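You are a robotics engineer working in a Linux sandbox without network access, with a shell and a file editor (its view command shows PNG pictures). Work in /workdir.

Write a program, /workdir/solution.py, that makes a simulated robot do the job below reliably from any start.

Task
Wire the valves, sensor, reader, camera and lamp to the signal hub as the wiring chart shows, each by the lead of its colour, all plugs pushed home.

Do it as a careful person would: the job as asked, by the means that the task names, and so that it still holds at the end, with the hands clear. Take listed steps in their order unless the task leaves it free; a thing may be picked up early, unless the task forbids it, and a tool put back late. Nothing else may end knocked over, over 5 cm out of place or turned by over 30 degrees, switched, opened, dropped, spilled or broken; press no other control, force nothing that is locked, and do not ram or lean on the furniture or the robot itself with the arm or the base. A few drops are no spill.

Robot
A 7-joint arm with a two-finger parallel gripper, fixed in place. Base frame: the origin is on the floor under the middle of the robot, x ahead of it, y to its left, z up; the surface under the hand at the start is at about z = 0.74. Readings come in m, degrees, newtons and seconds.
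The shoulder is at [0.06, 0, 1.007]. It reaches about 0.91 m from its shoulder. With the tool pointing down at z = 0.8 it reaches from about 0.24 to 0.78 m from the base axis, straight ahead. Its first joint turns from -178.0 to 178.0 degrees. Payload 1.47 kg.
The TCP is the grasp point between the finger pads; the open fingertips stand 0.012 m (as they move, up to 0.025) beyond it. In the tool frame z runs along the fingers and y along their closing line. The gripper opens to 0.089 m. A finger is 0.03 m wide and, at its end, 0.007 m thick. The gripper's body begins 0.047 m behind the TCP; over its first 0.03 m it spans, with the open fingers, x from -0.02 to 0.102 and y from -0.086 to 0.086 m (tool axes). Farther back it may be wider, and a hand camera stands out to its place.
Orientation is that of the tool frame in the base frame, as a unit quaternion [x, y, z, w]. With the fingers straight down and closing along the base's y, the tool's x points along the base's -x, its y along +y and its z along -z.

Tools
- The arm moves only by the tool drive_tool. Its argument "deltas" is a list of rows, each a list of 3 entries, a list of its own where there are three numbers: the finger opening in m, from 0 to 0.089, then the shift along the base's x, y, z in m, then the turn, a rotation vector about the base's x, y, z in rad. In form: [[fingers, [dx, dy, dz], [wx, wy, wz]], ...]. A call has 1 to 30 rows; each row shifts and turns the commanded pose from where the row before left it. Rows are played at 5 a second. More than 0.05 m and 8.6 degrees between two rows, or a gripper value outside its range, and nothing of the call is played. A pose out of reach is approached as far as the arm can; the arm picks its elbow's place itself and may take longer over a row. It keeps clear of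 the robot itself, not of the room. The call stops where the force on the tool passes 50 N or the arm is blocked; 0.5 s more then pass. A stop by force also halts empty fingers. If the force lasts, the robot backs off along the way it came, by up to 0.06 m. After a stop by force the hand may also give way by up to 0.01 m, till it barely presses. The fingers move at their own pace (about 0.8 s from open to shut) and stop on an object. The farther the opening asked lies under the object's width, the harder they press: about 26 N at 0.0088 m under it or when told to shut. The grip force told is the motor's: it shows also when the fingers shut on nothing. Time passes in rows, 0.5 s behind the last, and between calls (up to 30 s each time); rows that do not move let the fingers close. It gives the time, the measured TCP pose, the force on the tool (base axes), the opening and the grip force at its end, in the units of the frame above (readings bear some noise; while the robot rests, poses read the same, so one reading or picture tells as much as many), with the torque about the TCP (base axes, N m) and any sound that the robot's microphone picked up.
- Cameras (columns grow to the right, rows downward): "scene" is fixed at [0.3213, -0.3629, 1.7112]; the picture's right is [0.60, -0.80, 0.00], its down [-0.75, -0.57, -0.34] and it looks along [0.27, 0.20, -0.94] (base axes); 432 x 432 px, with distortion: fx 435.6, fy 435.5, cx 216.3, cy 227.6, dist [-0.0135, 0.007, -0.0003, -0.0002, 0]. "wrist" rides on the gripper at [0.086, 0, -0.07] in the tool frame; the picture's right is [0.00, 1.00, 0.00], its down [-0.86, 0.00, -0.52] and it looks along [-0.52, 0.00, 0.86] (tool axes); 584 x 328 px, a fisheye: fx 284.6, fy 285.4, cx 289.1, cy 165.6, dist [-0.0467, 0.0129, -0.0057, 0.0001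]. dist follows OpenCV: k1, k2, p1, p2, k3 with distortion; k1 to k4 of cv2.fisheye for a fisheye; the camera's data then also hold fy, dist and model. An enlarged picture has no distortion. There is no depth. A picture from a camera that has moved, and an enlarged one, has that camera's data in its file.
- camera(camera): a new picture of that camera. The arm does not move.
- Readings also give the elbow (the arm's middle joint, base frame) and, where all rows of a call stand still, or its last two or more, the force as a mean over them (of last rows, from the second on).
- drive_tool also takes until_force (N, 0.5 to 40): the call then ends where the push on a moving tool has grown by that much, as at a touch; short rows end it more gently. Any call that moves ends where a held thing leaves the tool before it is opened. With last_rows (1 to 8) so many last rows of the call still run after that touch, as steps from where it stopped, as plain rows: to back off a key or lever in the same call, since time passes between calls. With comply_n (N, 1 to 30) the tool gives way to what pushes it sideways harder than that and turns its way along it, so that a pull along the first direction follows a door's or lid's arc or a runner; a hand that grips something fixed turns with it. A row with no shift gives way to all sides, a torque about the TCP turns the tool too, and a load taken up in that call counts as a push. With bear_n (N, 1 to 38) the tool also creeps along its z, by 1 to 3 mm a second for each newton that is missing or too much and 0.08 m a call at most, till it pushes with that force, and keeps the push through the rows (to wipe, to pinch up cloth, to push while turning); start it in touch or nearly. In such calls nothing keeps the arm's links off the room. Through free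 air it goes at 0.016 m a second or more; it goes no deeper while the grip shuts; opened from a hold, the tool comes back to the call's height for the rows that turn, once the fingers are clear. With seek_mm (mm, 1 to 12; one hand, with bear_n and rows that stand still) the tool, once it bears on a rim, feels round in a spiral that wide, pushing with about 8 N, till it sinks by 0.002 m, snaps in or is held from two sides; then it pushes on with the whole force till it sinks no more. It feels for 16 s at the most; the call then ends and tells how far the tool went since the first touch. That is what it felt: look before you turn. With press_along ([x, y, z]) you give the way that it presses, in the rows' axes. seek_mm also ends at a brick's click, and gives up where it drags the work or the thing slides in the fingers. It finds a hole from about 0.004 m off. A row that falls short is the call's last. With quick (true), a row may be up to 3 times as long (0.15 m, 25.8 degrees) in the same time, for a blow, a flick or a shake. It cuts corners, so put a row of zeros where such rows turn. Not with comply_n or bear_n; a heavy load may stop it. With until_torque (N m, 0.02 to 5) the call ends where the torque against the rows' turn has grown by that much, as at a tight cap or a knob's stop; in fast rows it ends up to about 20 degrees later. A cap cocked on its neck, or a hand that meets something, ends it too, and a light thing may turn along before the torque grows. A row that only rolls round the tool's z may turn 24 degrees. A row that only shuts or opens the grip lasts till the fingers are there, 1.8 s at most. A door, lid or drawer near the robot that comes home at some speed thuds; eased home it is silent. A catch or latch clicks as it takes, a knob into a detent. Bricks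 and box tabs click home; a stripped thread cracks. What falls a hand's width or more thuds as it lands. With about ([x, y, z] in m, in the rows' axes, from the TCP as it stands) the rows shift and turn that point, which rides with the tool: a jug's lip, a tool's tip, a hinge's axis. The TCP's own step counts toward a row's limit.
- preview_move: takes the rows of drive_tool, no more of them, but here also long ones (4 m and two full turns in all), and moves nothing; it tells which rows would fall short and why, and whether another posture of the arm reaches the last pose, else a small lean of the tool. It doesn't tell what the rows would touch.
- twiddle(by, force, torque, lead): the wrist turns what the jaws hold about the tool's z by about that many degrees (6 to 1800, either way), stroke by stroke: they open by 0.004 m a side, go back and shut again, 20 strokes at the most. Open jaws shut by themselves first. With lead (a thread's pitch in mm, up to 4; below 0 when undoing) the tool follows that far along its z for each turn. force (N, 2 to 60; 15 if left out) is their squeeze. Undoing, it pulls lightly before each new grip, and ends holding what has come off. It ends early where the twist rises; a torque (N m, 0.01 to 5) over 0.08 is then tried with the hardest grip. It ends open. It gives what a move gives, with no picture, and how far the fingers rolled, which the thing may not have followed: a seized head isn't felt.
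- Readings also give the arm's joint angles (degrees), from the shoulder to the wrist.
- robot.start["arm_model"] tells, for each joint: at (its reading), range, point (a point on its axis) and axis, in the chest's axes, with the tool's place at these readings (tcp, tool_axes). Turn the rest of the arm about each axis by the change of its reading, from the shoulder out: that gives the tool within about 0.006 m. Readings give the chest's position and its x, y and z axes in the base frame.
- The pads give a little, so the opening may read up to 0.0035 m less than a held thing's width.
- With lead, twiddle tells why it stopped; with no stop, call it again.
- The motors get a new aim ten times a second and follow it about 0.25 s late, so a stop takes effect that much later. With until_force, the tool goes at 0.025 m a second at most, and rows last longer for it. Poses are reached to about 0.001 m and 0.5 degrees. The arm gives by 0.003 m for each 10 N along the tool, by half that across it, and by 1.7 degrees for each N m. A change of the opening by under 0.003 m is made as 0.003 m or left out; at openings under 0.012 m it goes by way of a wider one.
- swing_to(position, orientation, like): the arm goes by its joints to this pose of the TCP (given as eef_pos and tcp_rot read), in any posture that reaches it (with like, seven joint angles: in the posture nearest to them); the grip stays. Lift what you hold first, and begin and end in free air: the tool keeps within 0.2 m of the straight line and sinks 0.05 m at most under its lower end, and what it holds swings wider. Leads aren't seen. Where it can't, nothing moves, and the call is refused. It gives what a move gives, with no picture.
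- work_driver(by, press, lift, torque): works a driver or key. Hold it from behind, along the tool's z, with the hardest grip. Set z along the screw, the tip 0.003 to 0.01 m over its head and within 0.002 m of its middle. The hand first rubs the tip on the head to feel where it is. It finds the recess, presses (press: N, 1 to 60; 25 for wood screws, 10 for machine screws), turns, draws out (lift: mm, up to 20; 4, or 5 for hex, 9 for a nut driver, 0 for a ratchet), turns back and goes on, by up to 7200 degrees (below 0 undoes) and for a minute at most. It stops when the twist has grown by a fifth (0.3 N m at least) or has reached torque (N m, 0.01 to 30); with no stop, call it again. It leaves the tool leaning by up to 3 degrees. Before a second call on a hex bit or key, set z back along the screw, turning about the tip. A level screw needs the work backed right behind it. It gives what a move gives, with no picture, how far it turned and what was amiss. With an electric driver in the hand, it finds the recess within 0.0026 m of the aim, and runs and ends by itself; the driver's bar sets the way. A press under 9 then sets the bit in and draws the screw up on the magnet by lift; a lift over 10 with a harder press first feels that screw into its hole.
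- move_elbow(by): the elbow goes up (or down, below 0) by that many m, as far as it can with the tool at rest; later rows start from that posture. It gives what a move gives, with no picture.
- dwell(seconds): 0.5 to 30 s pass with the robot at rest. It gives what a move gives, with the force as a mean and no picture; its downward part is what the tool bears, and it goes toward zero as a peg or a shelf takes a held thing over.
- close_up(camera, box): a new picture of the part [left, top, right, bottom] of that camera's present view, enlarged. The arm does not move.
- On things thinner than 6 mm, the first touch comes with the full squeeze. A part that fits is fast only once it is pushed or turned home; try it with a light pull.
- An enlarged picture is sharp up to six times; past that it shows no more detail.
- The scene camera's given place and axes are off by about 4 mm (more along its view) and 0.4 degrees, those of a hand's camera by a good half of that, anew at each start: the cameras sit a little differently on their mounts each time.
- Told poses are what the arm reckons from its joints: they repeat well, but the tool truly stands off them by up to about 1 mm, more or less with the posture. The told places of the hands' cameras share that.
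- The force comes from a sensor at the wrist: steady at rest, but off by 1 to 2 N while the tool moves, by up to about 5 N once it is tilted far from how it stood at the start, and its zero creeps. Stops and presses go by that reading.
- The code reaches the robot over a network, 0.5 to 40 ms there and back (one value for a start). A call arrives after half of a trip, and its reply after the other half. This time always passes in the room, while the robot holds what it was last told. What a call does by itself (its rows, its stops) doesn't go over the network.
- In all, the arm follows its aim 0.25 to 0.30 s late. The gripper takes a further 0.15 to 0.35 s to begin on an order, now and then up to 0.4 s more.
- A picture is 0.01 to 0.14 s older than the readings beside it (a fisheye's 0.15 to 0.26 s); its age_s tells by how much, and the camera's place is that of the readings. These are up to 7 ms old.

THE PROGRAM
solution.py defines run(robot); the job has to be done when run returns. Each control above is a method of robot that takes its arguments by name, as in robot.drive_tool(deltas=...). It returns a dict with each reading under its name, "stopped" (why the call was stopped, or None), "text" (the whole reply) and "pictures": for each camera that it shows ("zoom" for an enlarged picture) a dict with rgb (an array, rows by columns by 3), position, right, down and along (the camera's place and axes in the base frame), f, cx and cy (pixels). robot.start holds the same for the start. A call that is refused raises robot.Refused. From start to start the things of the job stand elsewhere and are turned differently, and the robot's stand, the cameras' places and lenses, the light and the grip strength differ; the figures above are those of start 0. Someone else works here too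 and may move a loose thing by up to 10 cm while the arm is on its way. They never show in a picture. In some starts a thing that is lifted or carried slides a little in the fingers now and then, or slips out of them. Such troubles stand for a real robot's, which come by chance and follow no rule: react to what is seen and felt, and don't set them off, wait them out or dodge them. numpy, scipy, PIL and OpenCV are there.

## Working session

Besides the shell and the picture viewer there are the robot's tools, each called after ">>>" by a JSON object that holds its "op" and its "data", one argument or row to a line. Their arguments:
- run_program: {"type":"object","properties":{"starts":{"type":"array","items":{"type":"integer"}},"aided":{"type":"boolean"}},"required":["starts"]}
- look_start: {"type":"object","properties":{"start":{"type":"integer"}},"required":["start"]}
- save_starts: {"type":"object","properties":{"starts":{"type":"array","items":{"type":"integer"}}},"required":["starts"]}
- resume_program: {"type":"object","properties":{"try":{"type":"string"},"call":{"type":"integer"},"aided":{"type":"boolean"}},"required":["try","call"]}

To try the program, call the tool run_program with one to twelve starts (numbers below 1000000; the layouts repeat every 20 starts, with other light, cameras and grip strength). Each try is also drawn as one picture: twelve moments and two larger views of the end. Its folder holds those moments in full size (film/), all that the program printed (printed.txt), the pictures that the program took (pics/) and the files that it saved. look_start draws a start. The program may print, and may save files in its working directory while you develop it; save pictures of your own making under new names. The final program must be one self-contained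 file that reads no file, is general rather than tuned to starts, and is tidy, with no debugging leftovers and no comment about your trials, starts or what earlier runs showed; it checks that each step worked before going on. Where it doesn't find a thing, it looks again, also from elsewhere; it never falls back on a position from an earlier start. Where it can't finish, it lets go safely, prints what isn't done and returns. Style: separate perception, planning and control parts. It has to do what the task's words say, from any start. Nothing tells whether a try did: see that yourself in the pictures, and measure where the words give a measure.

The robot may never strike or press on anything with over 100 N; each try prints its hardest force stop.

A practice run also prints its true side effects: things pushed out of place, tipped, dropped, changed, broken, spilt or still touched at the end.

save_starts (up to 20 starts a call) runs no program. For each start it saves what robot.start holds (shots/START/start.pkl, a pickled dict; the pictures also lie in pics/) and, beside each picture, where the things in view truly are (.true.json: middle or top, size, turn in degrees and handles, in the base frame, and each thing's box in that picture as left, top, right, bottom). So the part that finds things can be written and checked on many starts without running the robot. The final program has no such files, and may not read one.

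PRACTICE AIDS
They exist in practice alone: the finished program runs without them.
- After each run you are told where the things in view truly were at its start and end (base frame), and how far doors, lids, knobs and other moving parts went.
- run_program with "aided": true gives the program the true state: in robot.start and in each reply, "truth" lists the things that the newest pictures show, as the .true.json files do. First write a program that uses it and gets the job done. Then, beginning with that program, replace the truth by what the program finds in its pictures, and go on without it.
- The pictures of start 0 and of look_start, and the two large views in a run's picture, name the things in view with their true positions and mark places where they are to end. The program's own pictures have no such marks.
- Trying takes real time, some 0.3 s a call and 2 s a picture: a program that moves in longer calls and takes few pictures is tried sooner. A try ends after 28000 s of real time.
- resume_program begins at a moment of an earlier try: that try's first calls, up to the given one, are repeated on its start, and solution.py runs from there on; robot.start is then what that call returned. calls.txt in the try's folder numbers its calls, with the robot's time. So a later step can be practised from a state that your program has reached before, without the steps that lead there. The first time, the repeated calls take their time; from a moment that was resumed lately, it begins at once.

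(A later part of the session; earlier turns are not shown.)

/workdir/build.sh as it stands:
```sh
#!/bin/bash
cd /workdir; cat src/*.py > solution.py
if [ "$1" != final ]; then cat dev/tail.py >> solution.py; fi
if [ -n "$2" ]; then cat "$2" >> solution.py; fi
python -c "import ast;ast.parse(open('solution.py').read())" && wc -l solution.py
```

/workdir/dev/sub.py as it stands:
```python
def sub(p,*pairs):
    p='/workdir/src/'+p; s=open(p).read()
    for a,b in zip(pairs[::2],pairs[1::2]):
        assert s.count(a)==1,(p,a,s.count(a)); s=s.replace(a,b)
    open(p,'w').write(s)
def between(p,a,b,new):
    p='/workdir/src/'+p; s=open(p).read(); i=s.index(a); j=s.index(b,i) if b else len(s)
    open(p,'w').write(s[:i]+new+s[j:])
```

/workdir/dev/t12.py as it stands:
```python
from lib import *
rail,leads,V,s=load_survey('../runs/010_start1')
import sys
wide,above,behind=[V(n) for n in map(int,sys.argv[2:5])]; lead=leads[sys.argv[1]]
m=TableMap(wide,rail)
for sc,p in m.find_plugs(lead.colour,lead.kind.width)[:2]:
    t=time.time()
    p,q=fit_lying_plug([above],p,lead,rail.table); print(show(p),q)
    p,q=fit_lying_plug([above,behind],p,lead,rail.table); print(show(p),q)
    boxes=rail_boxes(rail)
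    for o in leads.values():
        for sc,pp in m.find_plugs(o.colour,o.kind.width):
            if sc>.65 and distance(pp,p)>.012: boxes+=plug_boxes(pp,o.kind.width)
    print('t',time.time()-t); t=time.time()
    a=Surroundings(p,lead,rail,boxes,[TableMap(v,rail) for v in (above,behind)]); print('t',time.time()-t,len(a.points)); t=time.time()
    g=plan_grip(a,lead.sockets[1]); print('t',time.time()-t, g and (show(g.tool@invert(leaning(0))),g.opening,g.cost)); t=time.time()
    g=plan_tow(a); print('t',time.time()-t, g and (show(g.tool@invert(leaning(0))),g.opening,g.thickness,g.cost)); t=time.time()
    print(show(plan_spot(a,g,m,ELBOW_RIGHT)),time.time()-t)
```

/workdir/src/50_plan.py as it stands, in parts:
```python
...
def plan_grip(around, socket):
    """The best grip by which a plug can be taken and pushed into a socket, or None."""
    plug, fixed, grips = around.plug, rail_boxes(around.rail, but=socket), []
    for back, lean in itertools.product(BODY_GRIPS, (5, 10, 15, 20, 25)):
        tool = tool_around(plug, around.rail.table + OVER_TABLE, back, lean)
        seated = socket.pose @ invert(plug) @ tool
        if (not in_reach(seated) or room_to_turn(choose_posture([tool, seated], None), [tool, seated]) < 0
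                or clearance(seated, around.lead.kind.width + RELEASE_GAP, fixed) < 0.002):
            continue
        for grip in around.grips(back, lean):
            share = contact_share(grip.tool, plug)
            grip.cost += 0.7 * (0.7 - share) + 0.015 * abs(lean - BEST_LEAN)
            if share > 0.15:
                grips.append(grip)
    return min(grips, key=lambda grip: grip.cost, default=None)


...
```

```bash
cd /workdir/dev && python t12.py blue 112 113 117 2>&1 | tail -20
```

```text
(623.1,162.4,747.2 y12.0 p0.0 r0.0) 0.0
(623.1,162.4,747.2 y12.0 p0.0 r0.0) 0.0
t 3.2494986057281494
t 0.5154299736022949 0
t 1.2141740322113037 ('(602.0,157.9,767.2 y12.0 p-5.0 r0.0)', 0.026999999999999996, np.float32(0.24888888))
t 1.5341355800628662 ('(619.2,161.5,766.0 y12.0 p0.0 r0.0)', 0.026999999999999996, 0.015, np.float32(0.1))
(623.1,202.4,747.2 y0.0 p0.0 r0.0) 1.629242181777954
(623.7,-5.9,747.2 y-24.6 p0.0 r-0.0) 0.8117098212242126
(623.4,-6.3,747.2 y-24.7 p-0.0 r-0.0) 0.9720279574394226
t 4.152700185775757
t 0.6428906917572021 11994
t 2.1511902809143066 ('(601.8,3.6,771.3 y-24.7 p-10.0 r0.0)', 0.026999999999999996, 2.0590740740740743)
t 2.0645995140075684 ('(615.2,-0.2,771.9 y-24.7 p-14.0 r0.0)', 0.022799999999999997, 0.015, np.float32(0.58195454))
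(611.4,-16.3,747.2 y0.0 p0.0 r0.0) 1.5003623962402344
```

```bash
cd /workdir/dev && python - <<'E'
from sub import *
sub('50_plan.py','grip.cost += 0.7 * (0.7 - share) + 0.015','grip.cost += 0.7 * max(0.55 - share, 0.0) + 0.015')
E
cd .. && ./build.sh dev
```

```text
1496 solution.py
```

>>> {"op": "run_program", "data": {
  "starts": [0,1,2,5],
  "aided": true
}}

```text
start 0: the program ran to its end; ended at 1975 s after 1165 calls; force stops 0; side effects: none; picture: runs/011_start0/film.png
truly, at the start (base frame, m): red lead middle [0.487, 0.058, 0.743]; red plug middle [0.596, 0.048, 0.747], turned -107.0 degrees; red plug middle [0.602, 0.024, 0.747], turned -101.0 degrees; blue lead middle [0.542, 0.125, 0.743]; blue plug middle [0.653, 0.168, 0.747], turned -82.0 degrees; blue plug middle [0.66, 0.116, 0.747], turned -82.0 degrees; yellow lead middle [0.527, -0.035, 0.743]; yellow plug middle [0.646, -0.015, 0.747], turned -93.0 degrees; yellow plug middle [0.643, -0.067, 0.747], turned -93.0 degrees; black lead middle [0.498, -0.149, 0.743]; black plug middle [0.61, -0.108, 0.747], turned -82.0 degrees; black plug middle [0.616, -0.159, 0.747], turned -82.0 degrees; green lead middle [0.54, -0.42, 0.743]; green plug middle [0.645, -0.365, 0.747], turned -75.0 degrees; green plug middle [0.658, -0.415, 0.747], turned -75.0 degrees; purple lead middle [0.472, -0.25, 0.743]
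truly, at the end (base frame, m): red lead middle [0.598, 0.087, 0.761]; red plug middle [0.693, 0.202, 0.78], turned -89.0 degrees; red plug middle [0.693, -0.035, 0.78], turned -90.0 degrees; blue lead middle [0.56, 0.127, 0.754]; blue plug middle [0.693, 0.158, 0.78], turned -90.0 degrees; blue plug middle [0.64, 0.05, 0.748], turned -113.0 degrees; yellow lead middle [0.576, -0.041, 0.751]; yellow plug middle [0.681, 0.039, 0.747], turned -63.0 degrees; yellow plug middle [0.695, -0.075, 0.78], turned -90.0 degrees; black lead middle [0.598, -0.146, 0.763]; black plug middle [0.693, -0.115, 0.779], turned -91.0 degrees; black plug middle [0.691, -0.26, 0.78], turned -103.0 degrees; green lead middle [0.599, 0.007, 0.751]; green plug middle [0.576, 0.124, 0.747], turned 158.0 degrees; green plug middle [0.504, -0.125, 0.753], turned -126.0 degrees; purple lead middle [0.592, -0.231, 0.76]
yellow, the yellow lead's device] [3672s]
    #1157 drive_tool 4 {} 1.1s t=1956.2 (671.2,83.9,866.5 y-0.1 p-16.8 r0.0) F[0.5  1.03 1.  ] o15.5 j[ 69  75 -90 102  84  73 146] 
    #1158 close_up 0 {'box': [224, 84, 350, 210]} 1.6s TRUE (681,39,747 y27 t90) (695,-75,780 y0 t91)
  best_fit[pic1158, (708.0,83.9,779.7 y0.0 p0.0 r0.0), yellow, [0.0040, 0.0010, 0.0005, 1.0000, 2.0000, 2.0000], [[-0.0000, 0, 0, 0, 0, 0], [-0.0030, 0, 0, 0, 0, 0], [-0.0060, 0, 0 = [(710.3,83.8,779.8 y0.2 p0.2 r0.0), 0.0380] cpu0.2
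> check [blue, the blue lead's device] [3675s]
> plug_at [blue, the blue lead's device] [3675s]
    #1159 drive_tool 4 {} 1.3s t=1957.8 (670.5,159.3,865.0 y0.2 p-16.9 r0.1) F[0.54 1.01 0.98] o15.5 j[ 74  76 -90  98  84  73 155] 
    #1160 close_up 0 {'box': [222, 86, 348, 212]} 1.5s TRUE (693,158,780 y0 t91) (640,50,748 y-23 t88)
  best_fit[pic1160, (707.9,158.8,779.7 y0.0 p0.0 r0.0), blue, [0.0040, 0.0010, 0.0005, 1.0000, 2.0000, 2.0000], [[-0.0000, 0, 0, 0, 0, 0], [-0.0030, 0, 0, 0, 0, 0], [-0.0060, 0, 0, = [(706.9,159.0,779.7 y0.9 p-1.2 r0.1), 0.9403] cpu0.2
  plug_at = (706.9,159.0,779.7 y0.9 p-1.2 r0.1) cpu0.3
> check [red, the red lead's device] [3678s]
> plug_at [red, the red lead's device] [3678s]
    #1161 drive_tool 9 {} 1.8s t=1960.6 (439.6,-1.0,1029.9 y0.1 p-20.3 r-0.0) F[0.7 0.7 1. ] o15.5 j[ 102   70 -131  139   61   85  132] 
    #1162 swing_to 0 {'position': [0.44, 0.0, 1.03], 'like': [-85, 65, 85, 120, -80, 55, -130]} 6.4s t=1969.0 (439.9,-0.2,1030.1 y0.2 p-20.0 r0.1) F[0.4 0.8 0.9] o15.5 j[-108   64  132  140  -56   79 -136] 
    #1163 drive_tool 11 {} 2.3s t=1971.7 (670.5,202.6,865.1 y-0.2 p-17.0 r-0.2) F[1.23 0.78 0.93] o15.5 j[ -30   54   69   95  -69   60 -122] 
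    #1164 close_up 0 {'box': [224, 86, 350, 212]} 1.6s TRUE (693,202,780 y1 t91) (693,-35,780 y0 t90)
  best_fit[pic1164, (707.9,202.6,779.7 y0.0 p0.0 r0.0), red, [0.0040, 0.0010, 0.0005, 1.0000, 2.0000, 2.0000], [[-0.0000, 0, 0, 0, 0, 0], [-0.0030, 0, 0, 0, 0, 0], [-0.0060, 0, 0,  = [(708.6,202.3,780.1 y1.0 p-1.0 r0.0), 0.9328] cpu0.2
  plug_at = (708.6,202.3,780.1 y1.0 p-1.0 r0.0) cpu0.3
Not done: the blue plug into hub 1, the yellow plug into the yellow lead's device, the black plug into the black lead's device, the green plug into hub 5, the green plug into the green lead's device.
    #1165 drive_tool 10 {} 2.3s t=1974.6 (439.6,0.7,1029.9 y0.3 p-20.0 r0.3) F[0.3 0.7 1.2] o15.5 j[-108   64  132  140  -56   79 -136] 








































END 3693 s real

start 1: the program ran to its end; ended at 2319 s after 1269 calls; force stops 0; side effects: none; picture: runs/011_start1/film.png
truly, at the start (base frame, m): red lead middle [0.475, 0.049, 0.743]; red plug middle [0.583, 0.097, 0.747], turned -79.0 degrees; red plug middle [0.593, 0.046, 0.747], turned -79.0 degrees; blue lead middle [0.543, 0.14, 0.743]; blue plug middle [0.646, 0.198, 0.747], turned -74.0 degrees; blue plug middle [0.661, 0.148, 0.747], turned -74.0 degrees; yellow lead middle [0.535, -0.016, 0.743]; yellow plug middle [0.655, 0.002, 0.747], turned -94.0 degrees; yellow plug middle [0.651, -0.049, 0.747], turned -94.0 degrees; black lead middle [0.522, -0.128, 0.743]; black plug middle [0.64, -0.12, 0.747], turned -99.0 degrees; black plug middle [0.632, -0.171, 0.747], turned -99.0 degrees; green lead middle [0.465, -0.379, 0.743]; green plug middle [0.569, -0.321, 0.747], turned -73.0 degrees; green plug middle [0.583, -0.371, 0.747], turned -73.0 degrees; purple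 lead middle [0.534, -0.224, 0.743]
truly, at the end (base frame, m): red lead middle [0.626, 0.079, 0.767]; red plug middle [0.693, -0.035, 0.781], turned -11.0 degrees; red plug middle [0.693, 0.202, 0.781], turned 91.0 degrees; blue lead middle [0.588, 0.096, 0.762]; blue plug middle [0.693, 0.158, 0.78], turned -89.0 degrees; blue plug middle [0.693, 0.006, 0.78], turned -92.0 degrees; yellow lead middle [0.585, 0.005, 0.759]; yellow plug middle [0.695, 0.083, 0.78], turned -90.0 degrees; yellow plug middle [0.695, -0.075, 0.78], turned -90.0 degrees; black lead middle [0.584, -0.189, 0.761]; black plug middle [0.693, -0.115, 0.78], turned -89.0 degrees; black plug middle [0.693, -0.265, 0.78], turned -90.0 degrees; green lead middle [0.597, -0.277, 0.765]; green plug middle [0.693, -0.155, 0.78], turned -90.0 degrees; green plug middle [0.693, -0.401, 0.78], turned -90.0 degrees; purple lead middle [0.583, -0.266, 0.76]
_at = (709.6,4.3,780.2 y-1.7 p-0.0 r0.1) cpu0.4
> check [yellow, the yellow lead's device] [4161s]
> plug_at [yellow, the yellow lead's device] [4161s]
    #1260 drive_tool 4 {} 1.5s t=2299.1 (672.0,81.1,865.6 y0.1 p-17.0 r-0.0) F[ 0.05  0.08 -0.44] o26.9 j[ 69  77 -91 102  86  74 146] 
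    #1261 close_up 0 {'box': [229, 78, 357, 206]} 1.9s TRUE (695,83,780 y0 t90) (695,-75,780 y0 t90)
  best_fit[pic1261, (709.4,82.0,779.8 y0.0 p0.0 r0.0), yellow, [0.0040, 0.0010, 0.0005, 1.0000, 2.0000, 2.0000], [[-0.0000, 0, 0, 0, 0, 0], [-0.0030, 0, 0, 0, 0, 0], [-0.0060, 0, 0 = [(710.0,82.0,780.1 y0.1 p-1.1 r0.0), 0.6406] cpu0.3
  plug_at = (710.0,82.0,780.1 y0.1 p-1.1 r0.0) cpu0.4
> check [blue, the blue lead's device] [4165s]
> plug_at [blue, the blue lead's device] [4165s]
    #1262 drive_tool 4 {} 1.5s t=2300.8 (671.8,157.0,865.7 y0.1 p-17.0 r-0.0) F[ 0.13  0.04 -0.86] o26.9 j[ 74  78 -91  98  85  74 155] 
    #1263 close_up 0 {'box': [228, 78, 356, 206]} 1.8s TRUE (693,158,780 y1 t91) (693,6,780 y-2 t90)
  best_fit[pic1263, (709.4,156.9,779.8 y0.0 p0.0 r0.0), blue, [0.0040, 0.0010, 0.0005, 1.0000, 2.0000, 2.0000], [[-0.0000, 0, 0, 0, 0, 0], [-0.0030, 0, 0, 0, 0, 0], [-0.0060, 0, 0, = [(709.9,157.1,780.1 y1.1 p-1.0 r0.1), 0.9779] cpu0.2
  plug_at = (709.9,157.1,780.1 y1.1 p-1.0 r0.1) cpu0.3
> check [red, the red lead's device] [4168s]
> plug_at [red, the red lead's device] [4168s]
    #1264 drive_tool 9 {} 2.4s t=2303.5 (440.0,0.1,1029.6 y0.1 p-19.8 r0.2) F[ 0.5 -0.2 -0.3] o26.9 j[ 100   72 -131  138   62   87  131] 
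    #1265 swing_to 0 {'position': [0.44, 0.0, 1.03], 'like': [-85, 65, 85, 120, -80, 55, -130]} 8.6s t=2312.8 (440.1,-0.2,1030.3 y0.3 p-20.0 r-0.2) F[ 0.   0.1 -0.7] o26.9 j[-108   64  132  139  -56   78 -136] 
    #1266 drive_tool 11 {} 2.8s t=2315.6 (672.3,200.6,865.3 y-0.5 p-17.2 r0.1) F[ 0.72  0.21 -0.77] o26.9 j[ -31   54   69   95  -69   60 -122] 
    #1267 close_up 0 {'box': [228, 77, 356, 205]} 1.8s TRUE (693,-35,781 y79 t88) (693,202,781 y181 t88)
  best_fit[pic1267, (709.3,200.8,779.8 y0.0 p0.0 r0.0), red, [0.0040, 0.0010, 0.0005, 1.0000, 2.0000, 2.0000], [[-0.0000, 0, 0, 0, 0, 0], [-0.0030, 0, 0, 0, 0, 0], [-0.0060, 0, 0,  = [(709.8,200.9,779.9 y0.6 p1.0 r0.2), 0.9701] cpu0.3
  plug_at = (709.8,200.9,779.9 y0.6 p1.0 r0.2) cpu0.4
All plugs are home.
    #1268 drive_tool 10 {} 2.7s t=2318.5 (440.2,0.3,1029.4 y0.5 p-19.9 r0.0) F[ 0.4 -0.1 -0.6] o26.9 j[-107   64  132  140  -56   79 -136] 








































END 4187 s real

start 2: the program ran to its end; ended at 2616 s after 1408 calls; force stops 0; side effects: none; picture: runs/011_start2/film.png
truly, at the start (base frame, m): red lead middle [0.446, 0.216, 0.743]; red plug middle [0.564, 0.225, 0.747], turned -99.0 degrees; red plug middle [0.556, 0.173, 0.747], turned -99.0 degrees; blue lead middle [0.547, 0.266, 0.743]; blue plug middle [0.644, 0.311, 0.747], turned -61.0 degrees; blue plug middle [0.67, 0.266, 0.747], turned -61.0 degrees; yellow lead middle [0.537, 0.123, 0.743]; yellow plug middle [0.652, 0.161, 0.747], turned -84.0 degrees; yellow plug middle [0.657, 0.109, 0.747], turned -84.0 degrees; black lead middle [0.482, 0.027, 0.743]; black plug middle [0.6, 0.043, 0.747], turned -95.0 degrees; black plug middle [0.595, -0.009, 0.747], turned -95.0 degrees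; green lead middle [0.532, -0.226, 0.743]; green plug middle [0.647, -0.197, 0.747], turned -88.0 degrees; green plug middle [0.649, -0.249, 0.747], turned -88.0 degrees; purple lead middle [0.495, -0.099, 0.743]
truly, at the end (base frame, m): red lead middle [0.595, 0.242, 0.762]; red plug middle [0.69, 0.352, 0.779], turned -89.0 degrees; red plug middle [0.693, 0.116, 0.78], turned -91.0 degrees; blue lead middle [0.585, 0.237, 0.76]; blue plug middle [0.693, 0.308, 0.78], turned -90.0 degrees; blue plug middle [0.693, 0.155, 0.779], turned -90.0 degrees; yellow lead middle [0.517, 0.207, 0.743]; yellow plug middle [0.629, 0.24, 0.747], turned -93.0 degrees; yellow plug middle [0.637, 0.153, 0.747], turned -107.0 degrees; black lead middle [0.584, -0.04, 0.761]; black plug middle [0.693, 0.035, 0.781], turned -90.0 degrees; black plug middle [0.693, -0.115, 0.78], turned -91.0 degrees; green lead middle [0.597, -0.127, 0.766]; green plug middle [0.693, -0.005, 0.781], turned -90.0 degrees; green plug middle [0.693, -0.251, 0.78], turned -90.0 degrees; purple lead middle [0.583, -0.112, 0.758]
-0.1) cpu0.2
> check [yellow, the yellow lead's device] [4887s]
> plug_at [yellow, the yellow lead's device] [4887s]
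    #1400 drive_tool 9 {} 2.2s t=2598.2 (439.0,-0.1,1029.8 y-0.2 p-20.3 r0.0) F[-1.  -0.1  0.1] o22.7 j[ 100   72 -131  139   62   87  131] 
    #1401 swing_to 0 {'position': [0.44, 0.0, 1.03], 'like': [-85, 65, 85, 120, -80, 55, -130]} 6.6s t=2606.8 (440.1,-0.7,1029.5 y-0.1 p-19.9 r-0.1) F[-1.2  0.3  0.3] o22.7 j[-108   64  132  139  -56   79 -136] 
    #1402 drive_tool 12 {} 2.7s t=2609.7 (671.1,233.7,866.6 y0.3 p-17.1 r0.1) F[-0.38  0.27  0.1 ] o22.7 j[ -26   55   68   92  -69   61 -121] 
    #1403 close_up 0 {'box': [223, 75, 355, 207]} 1.7s TRUE (629,240,747 y-3 t90) (637,153,747 y-17 t90)
  best_fit[pic1403, (707.9,233.6,780.9 y0.3 p0.0 r0.0), yellow, [0.0040, 0.0010, 0.0005, 1.0000, 2.0000, 2.0000], [[-0.0000, 0, 0, 0, 0, 0], [-0.0030, 0, 0, 0, 0, 0], [-0.0060, 0,  = [(707.9,233.7,780.9 y0.2 p-0.0 r-0.0), 0.0004] cpu0.2
> check [blue, the blue lead's device] [4900s]
> plug_at [blue, the blue lead's device] [4900s]
    #1404 drive_tool 4 {} 1.5s t=2611.4 (670.2,308.6,866.4 y0.5 p-17.0 r0.0) F[-0.87  0.02  0.07] o22.7 j[ -12   58   64   82  -68   64 -118] 
    #1405 close_up 0 {'box': [222, 76, 354, 208]} 1.7s TRUE (693,308,780 y0 t90) (693,155,779 y0 t92)
  best_fit[pic1405, (707.5,308.3,780.9 y0.3 p0.0 r0.0), blue, [0.0040, 0.0010, 0.0005, 1.0000, 2.0000, 2.0000], [[-0.0000, 0, 0, 0, 0, 0], [-0.0030, 0, 0, 0, 0, 0], [-0.0060, 0, 0, = [(709.7,307.3,781.2 y0.8 p-0.6 r0.2), 0.9627] cpu0.2
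  plug_at = (709.7,307.3,781.2 y0.8 p-0.6 r0.2) cpu0.2
> check [red, the red lead's device] [4904s]
> plug_at [red, the red lead's device] [4904s]
    #1406 drive_tool 4 {} 1.1s t=2613.0 (670.1,351.9,866.7 y0.4 p-17.0 r-0.1) F[-0.92  0.2   0.39] o22.7 j[  -5   61   64   74  -69   68 -118] 
    #1407 close_up 0 {'box': [224, 76, 354, 206]} 1.6s TRUE (690,352,779 y1 t92) (693,116,780 y-1 t91)
  best_fit[pic1407, (707.3,352.0,780.9 y0.3 p0.0 r0.0), red, [0.0040, 0.0010, 0.0005, 1.0000, 2.0000, 2.0000], [[-0.0000, 0, 0, 0, 0, 0], [-0.0030, 0, 0, 0, 0, 0], [-0.0060, 0, 0,  = [(705.8,351.9,781.2 y1.9 p0.4 r-0.5), 0.6471] cpu0.2
  plug_at = (705.8,351.9,781.2 y1.9 p0.4 r-0.5) cpu0.2
Not done: the yellow plug into the yellow lead's device, the yellow plug into hub 3.
    #1408 drive_tool 13 {} 2.8s t=2616.5 (439.1,-0.3,1030.4 y0.0 p-19.8 r0.0) F[-1.3  0.   0.3] o22.7 j[-105   67  131  139  -58   82 -134] 








































END 4909 s real

start 5: the program ran to its end; ended at 1651 s after 1001 calls; force stops 0; side effects: none; picture: runs/011_start5/film.png
truly, at the start (base frame, m): red lead middle [0.518, 0.137, 0.743]; red plug middle [0.636, 0.124, 0.747], turned -109.0 degrees; red plug middle [0.619, 0.075, 0.747], turned -109.0 degrees; blue lead middle [0.543, 0.222, 0.743]; blue plug middle [0.654, 0.264, 0.747], turned -82.0 degrees; blue plug middle [0.661, 0.213, 0.747], turned -82.0 degrees; yellow lead middle [0.533, 0.012, 0.743]; yellow plug middle [0.653, 0.029, 0.747], turned -94.0 degrees; yellow plug middle [0.649, -0.023, 0.747], turned -94.0 degrees; black lead middle [0.54, -0.111, 0.743]; black plug middle [0.648, -0.076, 0.747], turned -77.0 degrees; black plug middle [0.66, -0.127, 0.747], turned -77.0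 degrees; green lead middle [0.479, -0.359, 0.743]; green plug middle [0.58, -0.296, 0.747], turned -71.0 degrees; green plug middle [0.597, -0.346, 0.747], turned -71.0 degrees; purple lead middle [0.461, -0.168, 0.743]
truly, at the end (base frame, m): red lead middle [0.591, 0.169, 0.756]; red plug middle [0.693, 0.252, 0.78], turned -90.0 degrees; red plug middle [0.692, 0.133, 0.748], turned -42.0 degrees; blue lead middle [0.584, 0.136, 0.759]; blue plug middle [0.693, 0.208, 0.78], turned -90.0 degrees; blue plug middle [0.692, 0.056, 0.78], turned -93.0 degrees; yellow lead middle [0.585, 0.056, 0.759]; yellow plug middle [0.695, 0.133, 0.78], turned -90.0 degrees; yellow plug middle [0.695, -0.025, 0.78], turned -90.0 degrees; black lead middle [0.582, -0.061, 0.752]; black plug middle [0.693, -0.065, 0.78], turned -90.0 degrees; black plug middle [0.686, -0.039, 0.747], turned -53.0 degrees; green lead middle [0.599, -0.227, 0.759]; green plug middle [0.693, -0.105, 0.78], turned -90.0 degrees; green plug middle [0.693, -0.351, 0.78], turned -90.0 degrees; purple lead middle [0.585, -0.211, 0.759]
w, the yellow lead's device] [2974s]
> plug_at [yellow, the yellow lead's device] [2974s]
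    #993 drive_tool 4 {} 1.3s t=1632.7 (672.0,131.4,865.2 y0.1 p-17.2 r0.6) F[-0.14  0.63  0.78] o29.9 j[ 72  81 -94 100  89  77 151] 
    #994 close_up 0 {'box': [223, 76, 353, 206]} 1.5s TRUE (695,133,780 y0 t90) (695,-25,780 y0 t90)
  best_fit[pic994, (709.3,131.8,779.9 y0.0 p0.0 r0.0), yellow, [0.0040, 0.0010, 0.0005, 1.0000, 2.0000, 2.0000], [[-0.0000, 0, 0, 0, 0, 0], [-0.0030, 0, 0, 0, 0, 0], [-0.0060, 0, 0 = [(709.4,131.7,780.4 y0.3 p-0.7 r0.2), 0.7040] cpu0.2
  plug_at = (709.4,131.7,780.4 y0.3 p-0.7 r0.2) cpu0.3
> check [blue, the blue lead's device] [2977s]
> plug_at [blue, the blue lead's device] [2977s]
    #995 drive_tool 9 {} 1.5s t=1635.3 (439.8,-0.6,1030.2 y-0.2 p-20.0 r0.0) F[-0.6  0.2  0.4] o29.9 j[  96   75 -131  138   64   91  130] 
    #996 swing_to 0 {'position': [0.44, 0.0, 1.03], 'like': [-85, 65, 85, 120, -80, 55, -130]} 4.7s t=1643.8 (440.1,-0.4,1029.9 y-0.1 p-20.0 r-0.2) F[-0.3  0.3  0.5] o29.9 j[-108   64  132  139  -56   78 -136] 
    #997 drive_tool 11 {} 1.8s t=1646.6 (672.5,206.9,865.8 y0.1 p-17.0 r0.1) F[0.36 0.45 0.35] o29.9 j[ -30   54   69   94  -69   60 -123] 
    #998 close_up 0 {'box': [224, 75, 354, 205]} 1.5s TRUE (693,208,780 y0 t90) (692,56,780 y-3 t91)
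  best_fit[pic998, (709.2,206.8,779.9 y0.0 p0.0 r0.0), blue, [0.0040, 0.0010, 0.0005, 1.0000, 2.0000, 2.0000], [[-0.0000, 0, 0, 0, 0, 0], [-0.0030, 0, 0, 0, 0, 0], [-0.0060, 0, 0,  = [(710.0,206.8,780.3 y0.4 p-1.0 r0.1), 0.9191] cpu0.2
  plug_at = (710.0,206.8,780.3 y0.4 p-1.0 r0.1) cpu0.3
> check [red, the red lead's device] [2987s]
> plug_at [red, the red lead's device] [2987s]
    #999 drive_tool 4 {} 1.0s t=1648.3 (671.4,250.5,866.0 y0.1 p-17.0 r0.2) F[-0.32  0.39  0.43] o29.9 j[ -23   56   68   90  -70   62 -120] 
    #1000 close_up 0 {'box': [224, 76, 354, 206]} 1.4s TRUE (693,252,780 y0 t90) (692,133,748 y48 t88)
  best_fit[pic1000, (709.2,250.9,779.9 y0.0 p0.0 r0.0), red, [0.0040, 0.0010, 0.0005, 1.0000, 2.0000, 2.0000], [[-0.0000, 0, 0, 0, 0, 0], [-0.0030, 0, 0, 0, 0, 0], [-0.0060, 0, 0,  = [(709.6,250.8,780.2 y0.4 p-0.8 r0.2), 0.9259] cpu0.2
  plug_at = (709.6,250.8,780.2 y0.4 p-0.8 r0.2) cpu0.3
Not done: the red plug into hub 2, the black plug into the black lead's device.
    #1001 drive_tool 11 {} 1.7s t=1651.3 (439.2,1.1,1029.3 y0.1 p-19.9 r0.1) F[-0.3  0.   0.5] o29.9 j[-106   65  132  139  -57   80 -135] 








































END 2991 s real
```

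```bash
cd /workdir && cat > dev/over.py <<'E'
import sys,re
for d in sys.argv[1:]:
    print('=====',d); out=''; n=0
    for l in open(f'/workdir/runs/{d}/printed.txt'):
        l=l.rstrip()
        m=re.match(r'    #(\d+)',l)
        if m:
            n=int(m[1])
            if 'heard:' in l: out+=' <'+l.split('heard: ')[1].split('|')[0].split('STOPPED')[0].strip()+'>'
            if 'swing_to' in l: out+=' ~'
            if 'STOPPED' in l and "until_force': 3" not in l: out+=' STOP['+l.split('STOPPED ')[1][:24]+']'
            continue
        if l.startswith('> advance'): print(out); out=f"#{n} {l.split('[')[1][:-2]} {l.split('[')[-1][:-1]}"
        elif l.startswith('  plan_grip') or l.startswith('  plan_tow'):
            m=re.search(r'@\((\d+)\.\d,(-?\d+)\.\d,(\d+)\.\d y(-?\d+)',l); c=re.search(r't([\d.]+) c([\d.]+)\)',l)
            out+=(f' [{m[1]},{m[2]},{m[3]} y{m[4]}] g' if 'plan_grip' in l else ' t')+(c[2] if c else '-')
        elif l.startswith('> tow'): out+=' TOW'
        elif l.startswith('> plug_in'): out+=' IN:'+('dev' if 'device' in l else re.search(r'hub \d',l)[0])
        elif l.startswith('> push_home'): out+=' push'
        elif l.startswith('> reseat'): out+=' RESEAT'
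        elif l.startswith('  push_home = False'): out+='X'
        elif l.startswith('Setback'): out+=' !'+l[9:70].replace('the ','')
        elif l.startswith(('Not done','All plugs','END','Traceback')): print(out); out=l
    print(out)
E
python dev/over.py 011_start1 011_start5
```

```text
===== 011_start1
 ~ ~ ~
#29 red 140s ~ [599,98,747 y10] g0.96 t0.12 [609,48,747 y11] g0.35 IN:hub 2 push <snap>
#66 red 251s !arm could not change its posture: it found no way there; 
#69 red 258s ~ [599,102,747 y30] g1.48 t0.16 TOW
#88 red 324s [616,87,747 y40] g1.22 t0.21 IN:dev push <snap> ~
#116 yellow 422s [685,2,749 y-1] g0.36 IN:dev pushX pushX pushX !yellow plug did not go into yellow lead's device.
#163 yellow 664s [687,0,747 y-6] g0.62 t0.22 [687,-48,747 y-12] g2.26 t1.81 IN:dev !yellow plug does not sit well in fingers.
#189 yellow 802s [689,-1,747 y-9] g0.71 t0.25 [684,-47,747 y-14] g2.15 t1.74 TOW
#212 yellow 913s [642,29,747 y4] g0.47 IN:dev pushX pushX push STOP[stopped in row 2: it san]X !yellow plug did not go into yellow lead's device.
#259 yellow 1190s [643,27,747 y-0] g0.35 IN:dev pushX pushX pushX STOP[stopped in row 1: the fo] !plug was lost or held back on its way.
#301 yellow 1374s [644,-31,747 y-26] g1.93 t1.64 [695,77,747 y-3] g0.38 t0.10 TOW
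#324 yellow 1432s [642,-28,747 y-25] g1.91 t1.62 [647,75,747 y-1] g0.29 IN:dev pushX pushX pushX !yellow plug did not go into yellow lead's device.
#378 blue 1619s [676,151,747 y15] g0.36 IN:hub 1 push <snap>
#404 blue 1684s !blue plug is not where it seemed to be.
#412 blue 1696s ~ [662,204,747 y33] g1.82 t1.60 IN:dev STOP[stopped in row 4: the fo] !plug was lost or held back on its way.
#431 blue 1748s [662,189,747 y41] g0.76 t0.28 IN:dev push <snap>
#457 purple 1820s <pop, pop> [661,-269,747 y-7] g1.22 t0.20 [670,-217,747 y-9] g- t1.70 TOW
#480 purple 1893s [641,-293,747 y-10] g1.32 t0.19 [669,-217,747 y-9] g- t1.70 IN:dev push <snap>
#513 purple 1966s [669,-217,747 y-9] g- t1.70 TOW STOP[stopped in row 3: the he] !fingers did not shut on purple plug alone.
#527 purple 2006s [669,-211,747 y9] g- t1.77 TOW !a finger came down on something beside purple plug.
#539 purple 2037s !purple plug is not where it seemed to be.
#547 purple 2049s !purple plug is not where it seemed to be.
#555 purple 2063s [668,-207,747 y12] g- t1.90 TOW !a finger came down on something beside purple plug.
#567 black 2097s !black plug is not where it seemed to be.
#575 black 2111s ~ !black plug is not where it seemed to be.
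#585 black 2138s !black plug is not where it seemed to be.
#593 black 2155s !black plug is not where it seemed to be.
#601 black 2172s !black plug is not where it seemed to be.
#609 black 2188s !black plug is not where it seemed to be.
#617 black 2211s !black plug is not where it seemed to be.
#625 green 2229s ~ [584,-317,747 y16] g1.91 t1.64 [599,-367,747 y16] g1.11 t0.17 TOW
#650 green 2329s [584,-317,747 y16] g1.93 t1.64 [612,-398,747 y0] g1.10 t0.16 IN:dev push <snap>
#683 green 2450s !green plug is not where it seemed to be.
#691 green 2466s !green plug is not where it seemed to be.
#699 green 2485s !green plug is not where it seemed to be.
#707 green 2503s !green plug is not where it seemed to be.
#715 green 2522s !green plug is not where it seemed to be. ~
#749 red 2601s ~ [599,-138,747 y113] g1.79 t1.70 ~ [603,-246,747 y-119] g0.57 IN:hub 2 push <snap>
#787 red 2773s ~ [518,-29,746 y165] g0.21 IN:dev push <snap> ~
#819 yellow 2926s [634,-22,747 y-23] g0.34 IN:hub 3 push <snap>
#846 yellow 2984s ~ [643,97,747 y38] g2.59 t0.22 TOW
#865 yellow 3050s [648,106,747 y43] g2.21 t0.21 TOW
#882 yellow 3096s [653,100,747 y40] g1.75 t0.14 IN:dev pushX pushX pushX !yellow plug did not go into yellow lead's device.
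#928 yellow 3267s [650,101,747 y42] g0.21 IN:dev pushX push <snap> STOP[stopped in row 2: it san]
#963 purple 3374s [679,-201,747 y24] g1.33 t0.34 IN:hub 6 !a finger came down on something beside purple plug.
#975 purple 3401s [679,-200,747 y24] g1.44 t0.36 IN:hub 6 !a finger came down on something beside purple plug.
#987 purple 3431s [679,-201,747 y24] g1.48 t0.35 IN:hub 6 !a finger came down on something beside purple plug.
#999 purple 3466s [679,-200,747 y24] g1.33 t0.37 TOW !a finger came down on something beside purple plug.
#1011 purple 3506s [679,-201,747 y24] g1.27 t0.37 IN:hub 6 !a finger came down on something beside purple plug.
#1023 purple 3540s [679,-200,747 y24] g1.63 t0.43 IN:hub 6 !a finger came down on something beside purple plug.
#1035 purple 3570s [679,-201,747 y24] g1.33 t0.34 IN:hub 6 !a finger came down on something beside purple plug.
#1047 black 3599s [643,-193,747 y-9] g2.59 t0.75 [653,-177,747 y-18] g1.93 t1.70 TOW
#1074 black 3666s [619,-185,747 y-0] g2.85 t0.58 [635,-171,747 y-21] g- t1.65 TOW
#1097 black 3731s [608,-207,747 y-1] g1.63 t0.11 [619,-167,747 y-17] g0.76 t0.12 IN:hub 4 push <snap>
#1131 black 3825s [616,-217,747 y-22] g0.82 IN:dev push <snap>
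#1159 green 3904s [590,-285,747 y62] g0.43 IN:hub 5 push <snap> ~
#1213 purple 4039s ~ [679,-201,747 y28] g0.43 t0.19 IN:hub 6 push <snap> ~
All plugs are home.
END 4187 s real
===== 011_start5
 ~ ~ ~
#30 red 129s ~ [651,117,747 y-18] g0.31 IN:dev push <snap>
#58 red 204s [634,65,747 y-37] g0.31 IN:hub 2 push <snap>
#84 blue 285s [677,213,747 y7] g0.24 IN:hub 1 push <snap>
#111 blue 377s [671,269,747 y34] g2.30 t1.64 IN:dev STOP[stopped in row 4: the fo] STOP[stopped in row 1: the fo] !plug was lost or held back on its way.
#127 blue 416s [675,266,747 y46] g2.55 t1.77 TOW ~ <pop>
#146 blue 481s [628,293,747 y58] g1.42 t0.23 IN:dev push <snap> ~
#174 yellow 579s [667,26,747 y-3] g1.84 t1.60 [663,-25,747 y-3] g0.43 IN:hub 3 push <snap>
#206 yellow 688s !yellow plug is not where it seemed to be.
#214 yellow 706s !yellow plug is not where it seemed to be.
#222 yellow 722s !yellow plug is not where it seemed to be.
#230 yellow 741s !yellow plug is not where it seemed to be.
#238 yellow 759s !yellow plug is not where it seemed to be.
#246 yellow 777s !yellow plug is not where it seemed to be.
#254 purple 796s ~ [588,-212,747 y-7] g1.19 t0.12 [594,-162,747 y-7] g1.90 t0.42 TOW
#279 purple 905s [600,-235,747 y-1] g1.31 t0.12 [595,-161,747 y-7] g1.93 t0.49 IN:dev push <snap>
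#312 purple 1030s [598,-152,747 y33] g0.45 IN:hub 6 push <snap>
#338 black 1139s [676,-124,747 y13] g1.87 t1.52 [664,-74,747 y13] g1.65 t0.10 TOW
#361 black 1215s [676,-124,747 y14] g1.87 t1.60 [644,-71,747 y12] g1.54 t0.10 TOW
#384 black 1290s [674,-123,747 y16] g1.86 t1.60 [648,-69,747 y13] g1.66 t0.10 TOW
#407 black 1350s [674,-123,747 y16] g1.86 t1.60 [651,-66,747 y11] g1.36 t0.10 IN:hub 4 push <snap>
#439 black 1426s [675,-125,747 y9] g1.82 t0.52 TOW
#456 black 1485s [651,-152,747 y-17] g1.87 t0.31 TOW
#473 black 1532s [648,-147,747 y-18] g1.79 t0.25 IN:dev STOP[stopped in row 1: the he] <pop> !plug was lost or held back on its way.
#491 green 1579s [596,-292,747 y18] g0.50 IN:hub 5 push <snap>
#520 green 1654s [599,-333,747 y-33] g0.86 IN:dev push <snap> ~
#573 red 1757s [685,267,747 y23] g0.35 IN:dev push <snap>
#600 yellow 1811s [667,27,747 y-3] g1.86 t1.61 IN:dev STOP[stopped in row 4: the fo] !plug was lost or held back on its way.
#617 yellow 1864s [684,39,747 y12] g2.28 t1.75 TOW STOP[stopped in row 3: the fo] !plug was lost or held back on its way.
#633 yellow 1907s ~ [673,37,747 y15] g1.91 t1.61 IN:dev !a finger came down on something beside yellow plug.
#647 yellow 1940s [674,38,747 y15] g1.89 t1.60 IN:dev <pop> !a finger came down on something beside yellow plug.
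#659 yellow 1969s [672,41,747 y13] g1.93 t1.62 IN:dev pushX STOP[stopped in row 1: the fo] STOP[stopped in row 1: the fo] !plug was lost or held back on its way.
#687 yellow 2065s [696,138,766 y12] g1.98 t1.62 TOW
#704 yellow 2120s [650,162,747 y18] g0.46 IN:dev pushX pushX push <snap> STOP[stopped in row 2: it san]
#750 purple 2361s [695,-155,747 y24] g1.37 t0.68 IN:hub 6 push <snap>
#778 black 2463s [699,-29,747 y37] g- t- !there is no room to take a black plug.
#786 black 2486s [699,-29,747 y37] g- t- !there is no room to take a black plug.
#794 black 2510s [699,-29,747 y37] g- t- !there is no room to take a black plug.
#802 black 2535s [699,-29,747 y37] g- t- !there is no room to take a black plug.
#810 black 2560s [699,-29,747 y37] g- t- !there is no room to take a black plug.
#818 black 2585s [699,-29,747 y37] g- t- !there is no room to take a black plug.
#826 black 2610s [698,-28,747 y37] g- t- !there is no room to take a black plug. ~
#860 red 2692s !red plug is not where it seemed to be.
#868 red 2706s !red plug is not where it seemed to be.
#876 red 2720s !red plug is not where it seemed to be.
#884 red 2735s !red plug is not where it seemed to be.
#892 red 2750s !red plug is not where it seemed to be.
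#900 red 2765s !red plug is not where it seemed to be.
#908 red 2778s !red plug is not where it seemed to be.
#916 black 2792s ~ [699,-29,747 y37] g- t- !there is no room to take a black plug.
#926 black 2824s [699,-29,747 y37] g- t- !there is no room to take a black plug.
#934 black 2848s [700,-29,747 y37] g- t- !there is no room to take a black plug.
#942 black 2873s [699,-29,747 y37] g- t- !there is no room to take a black plug.
#950 black 2891s [699,-29,747 y37] g- t- !there is no room to take a black plug.
#958 black 2908s [699,-29,747 y37] g- t- !there is no room to take a black plug.
#966 black 2927s [699,-29,747 y37] g- t- !there is no room to take a black plug. ~
Not done: the red plug into hub 2, the black plug into the black lead's device.
END 2991 s real
```

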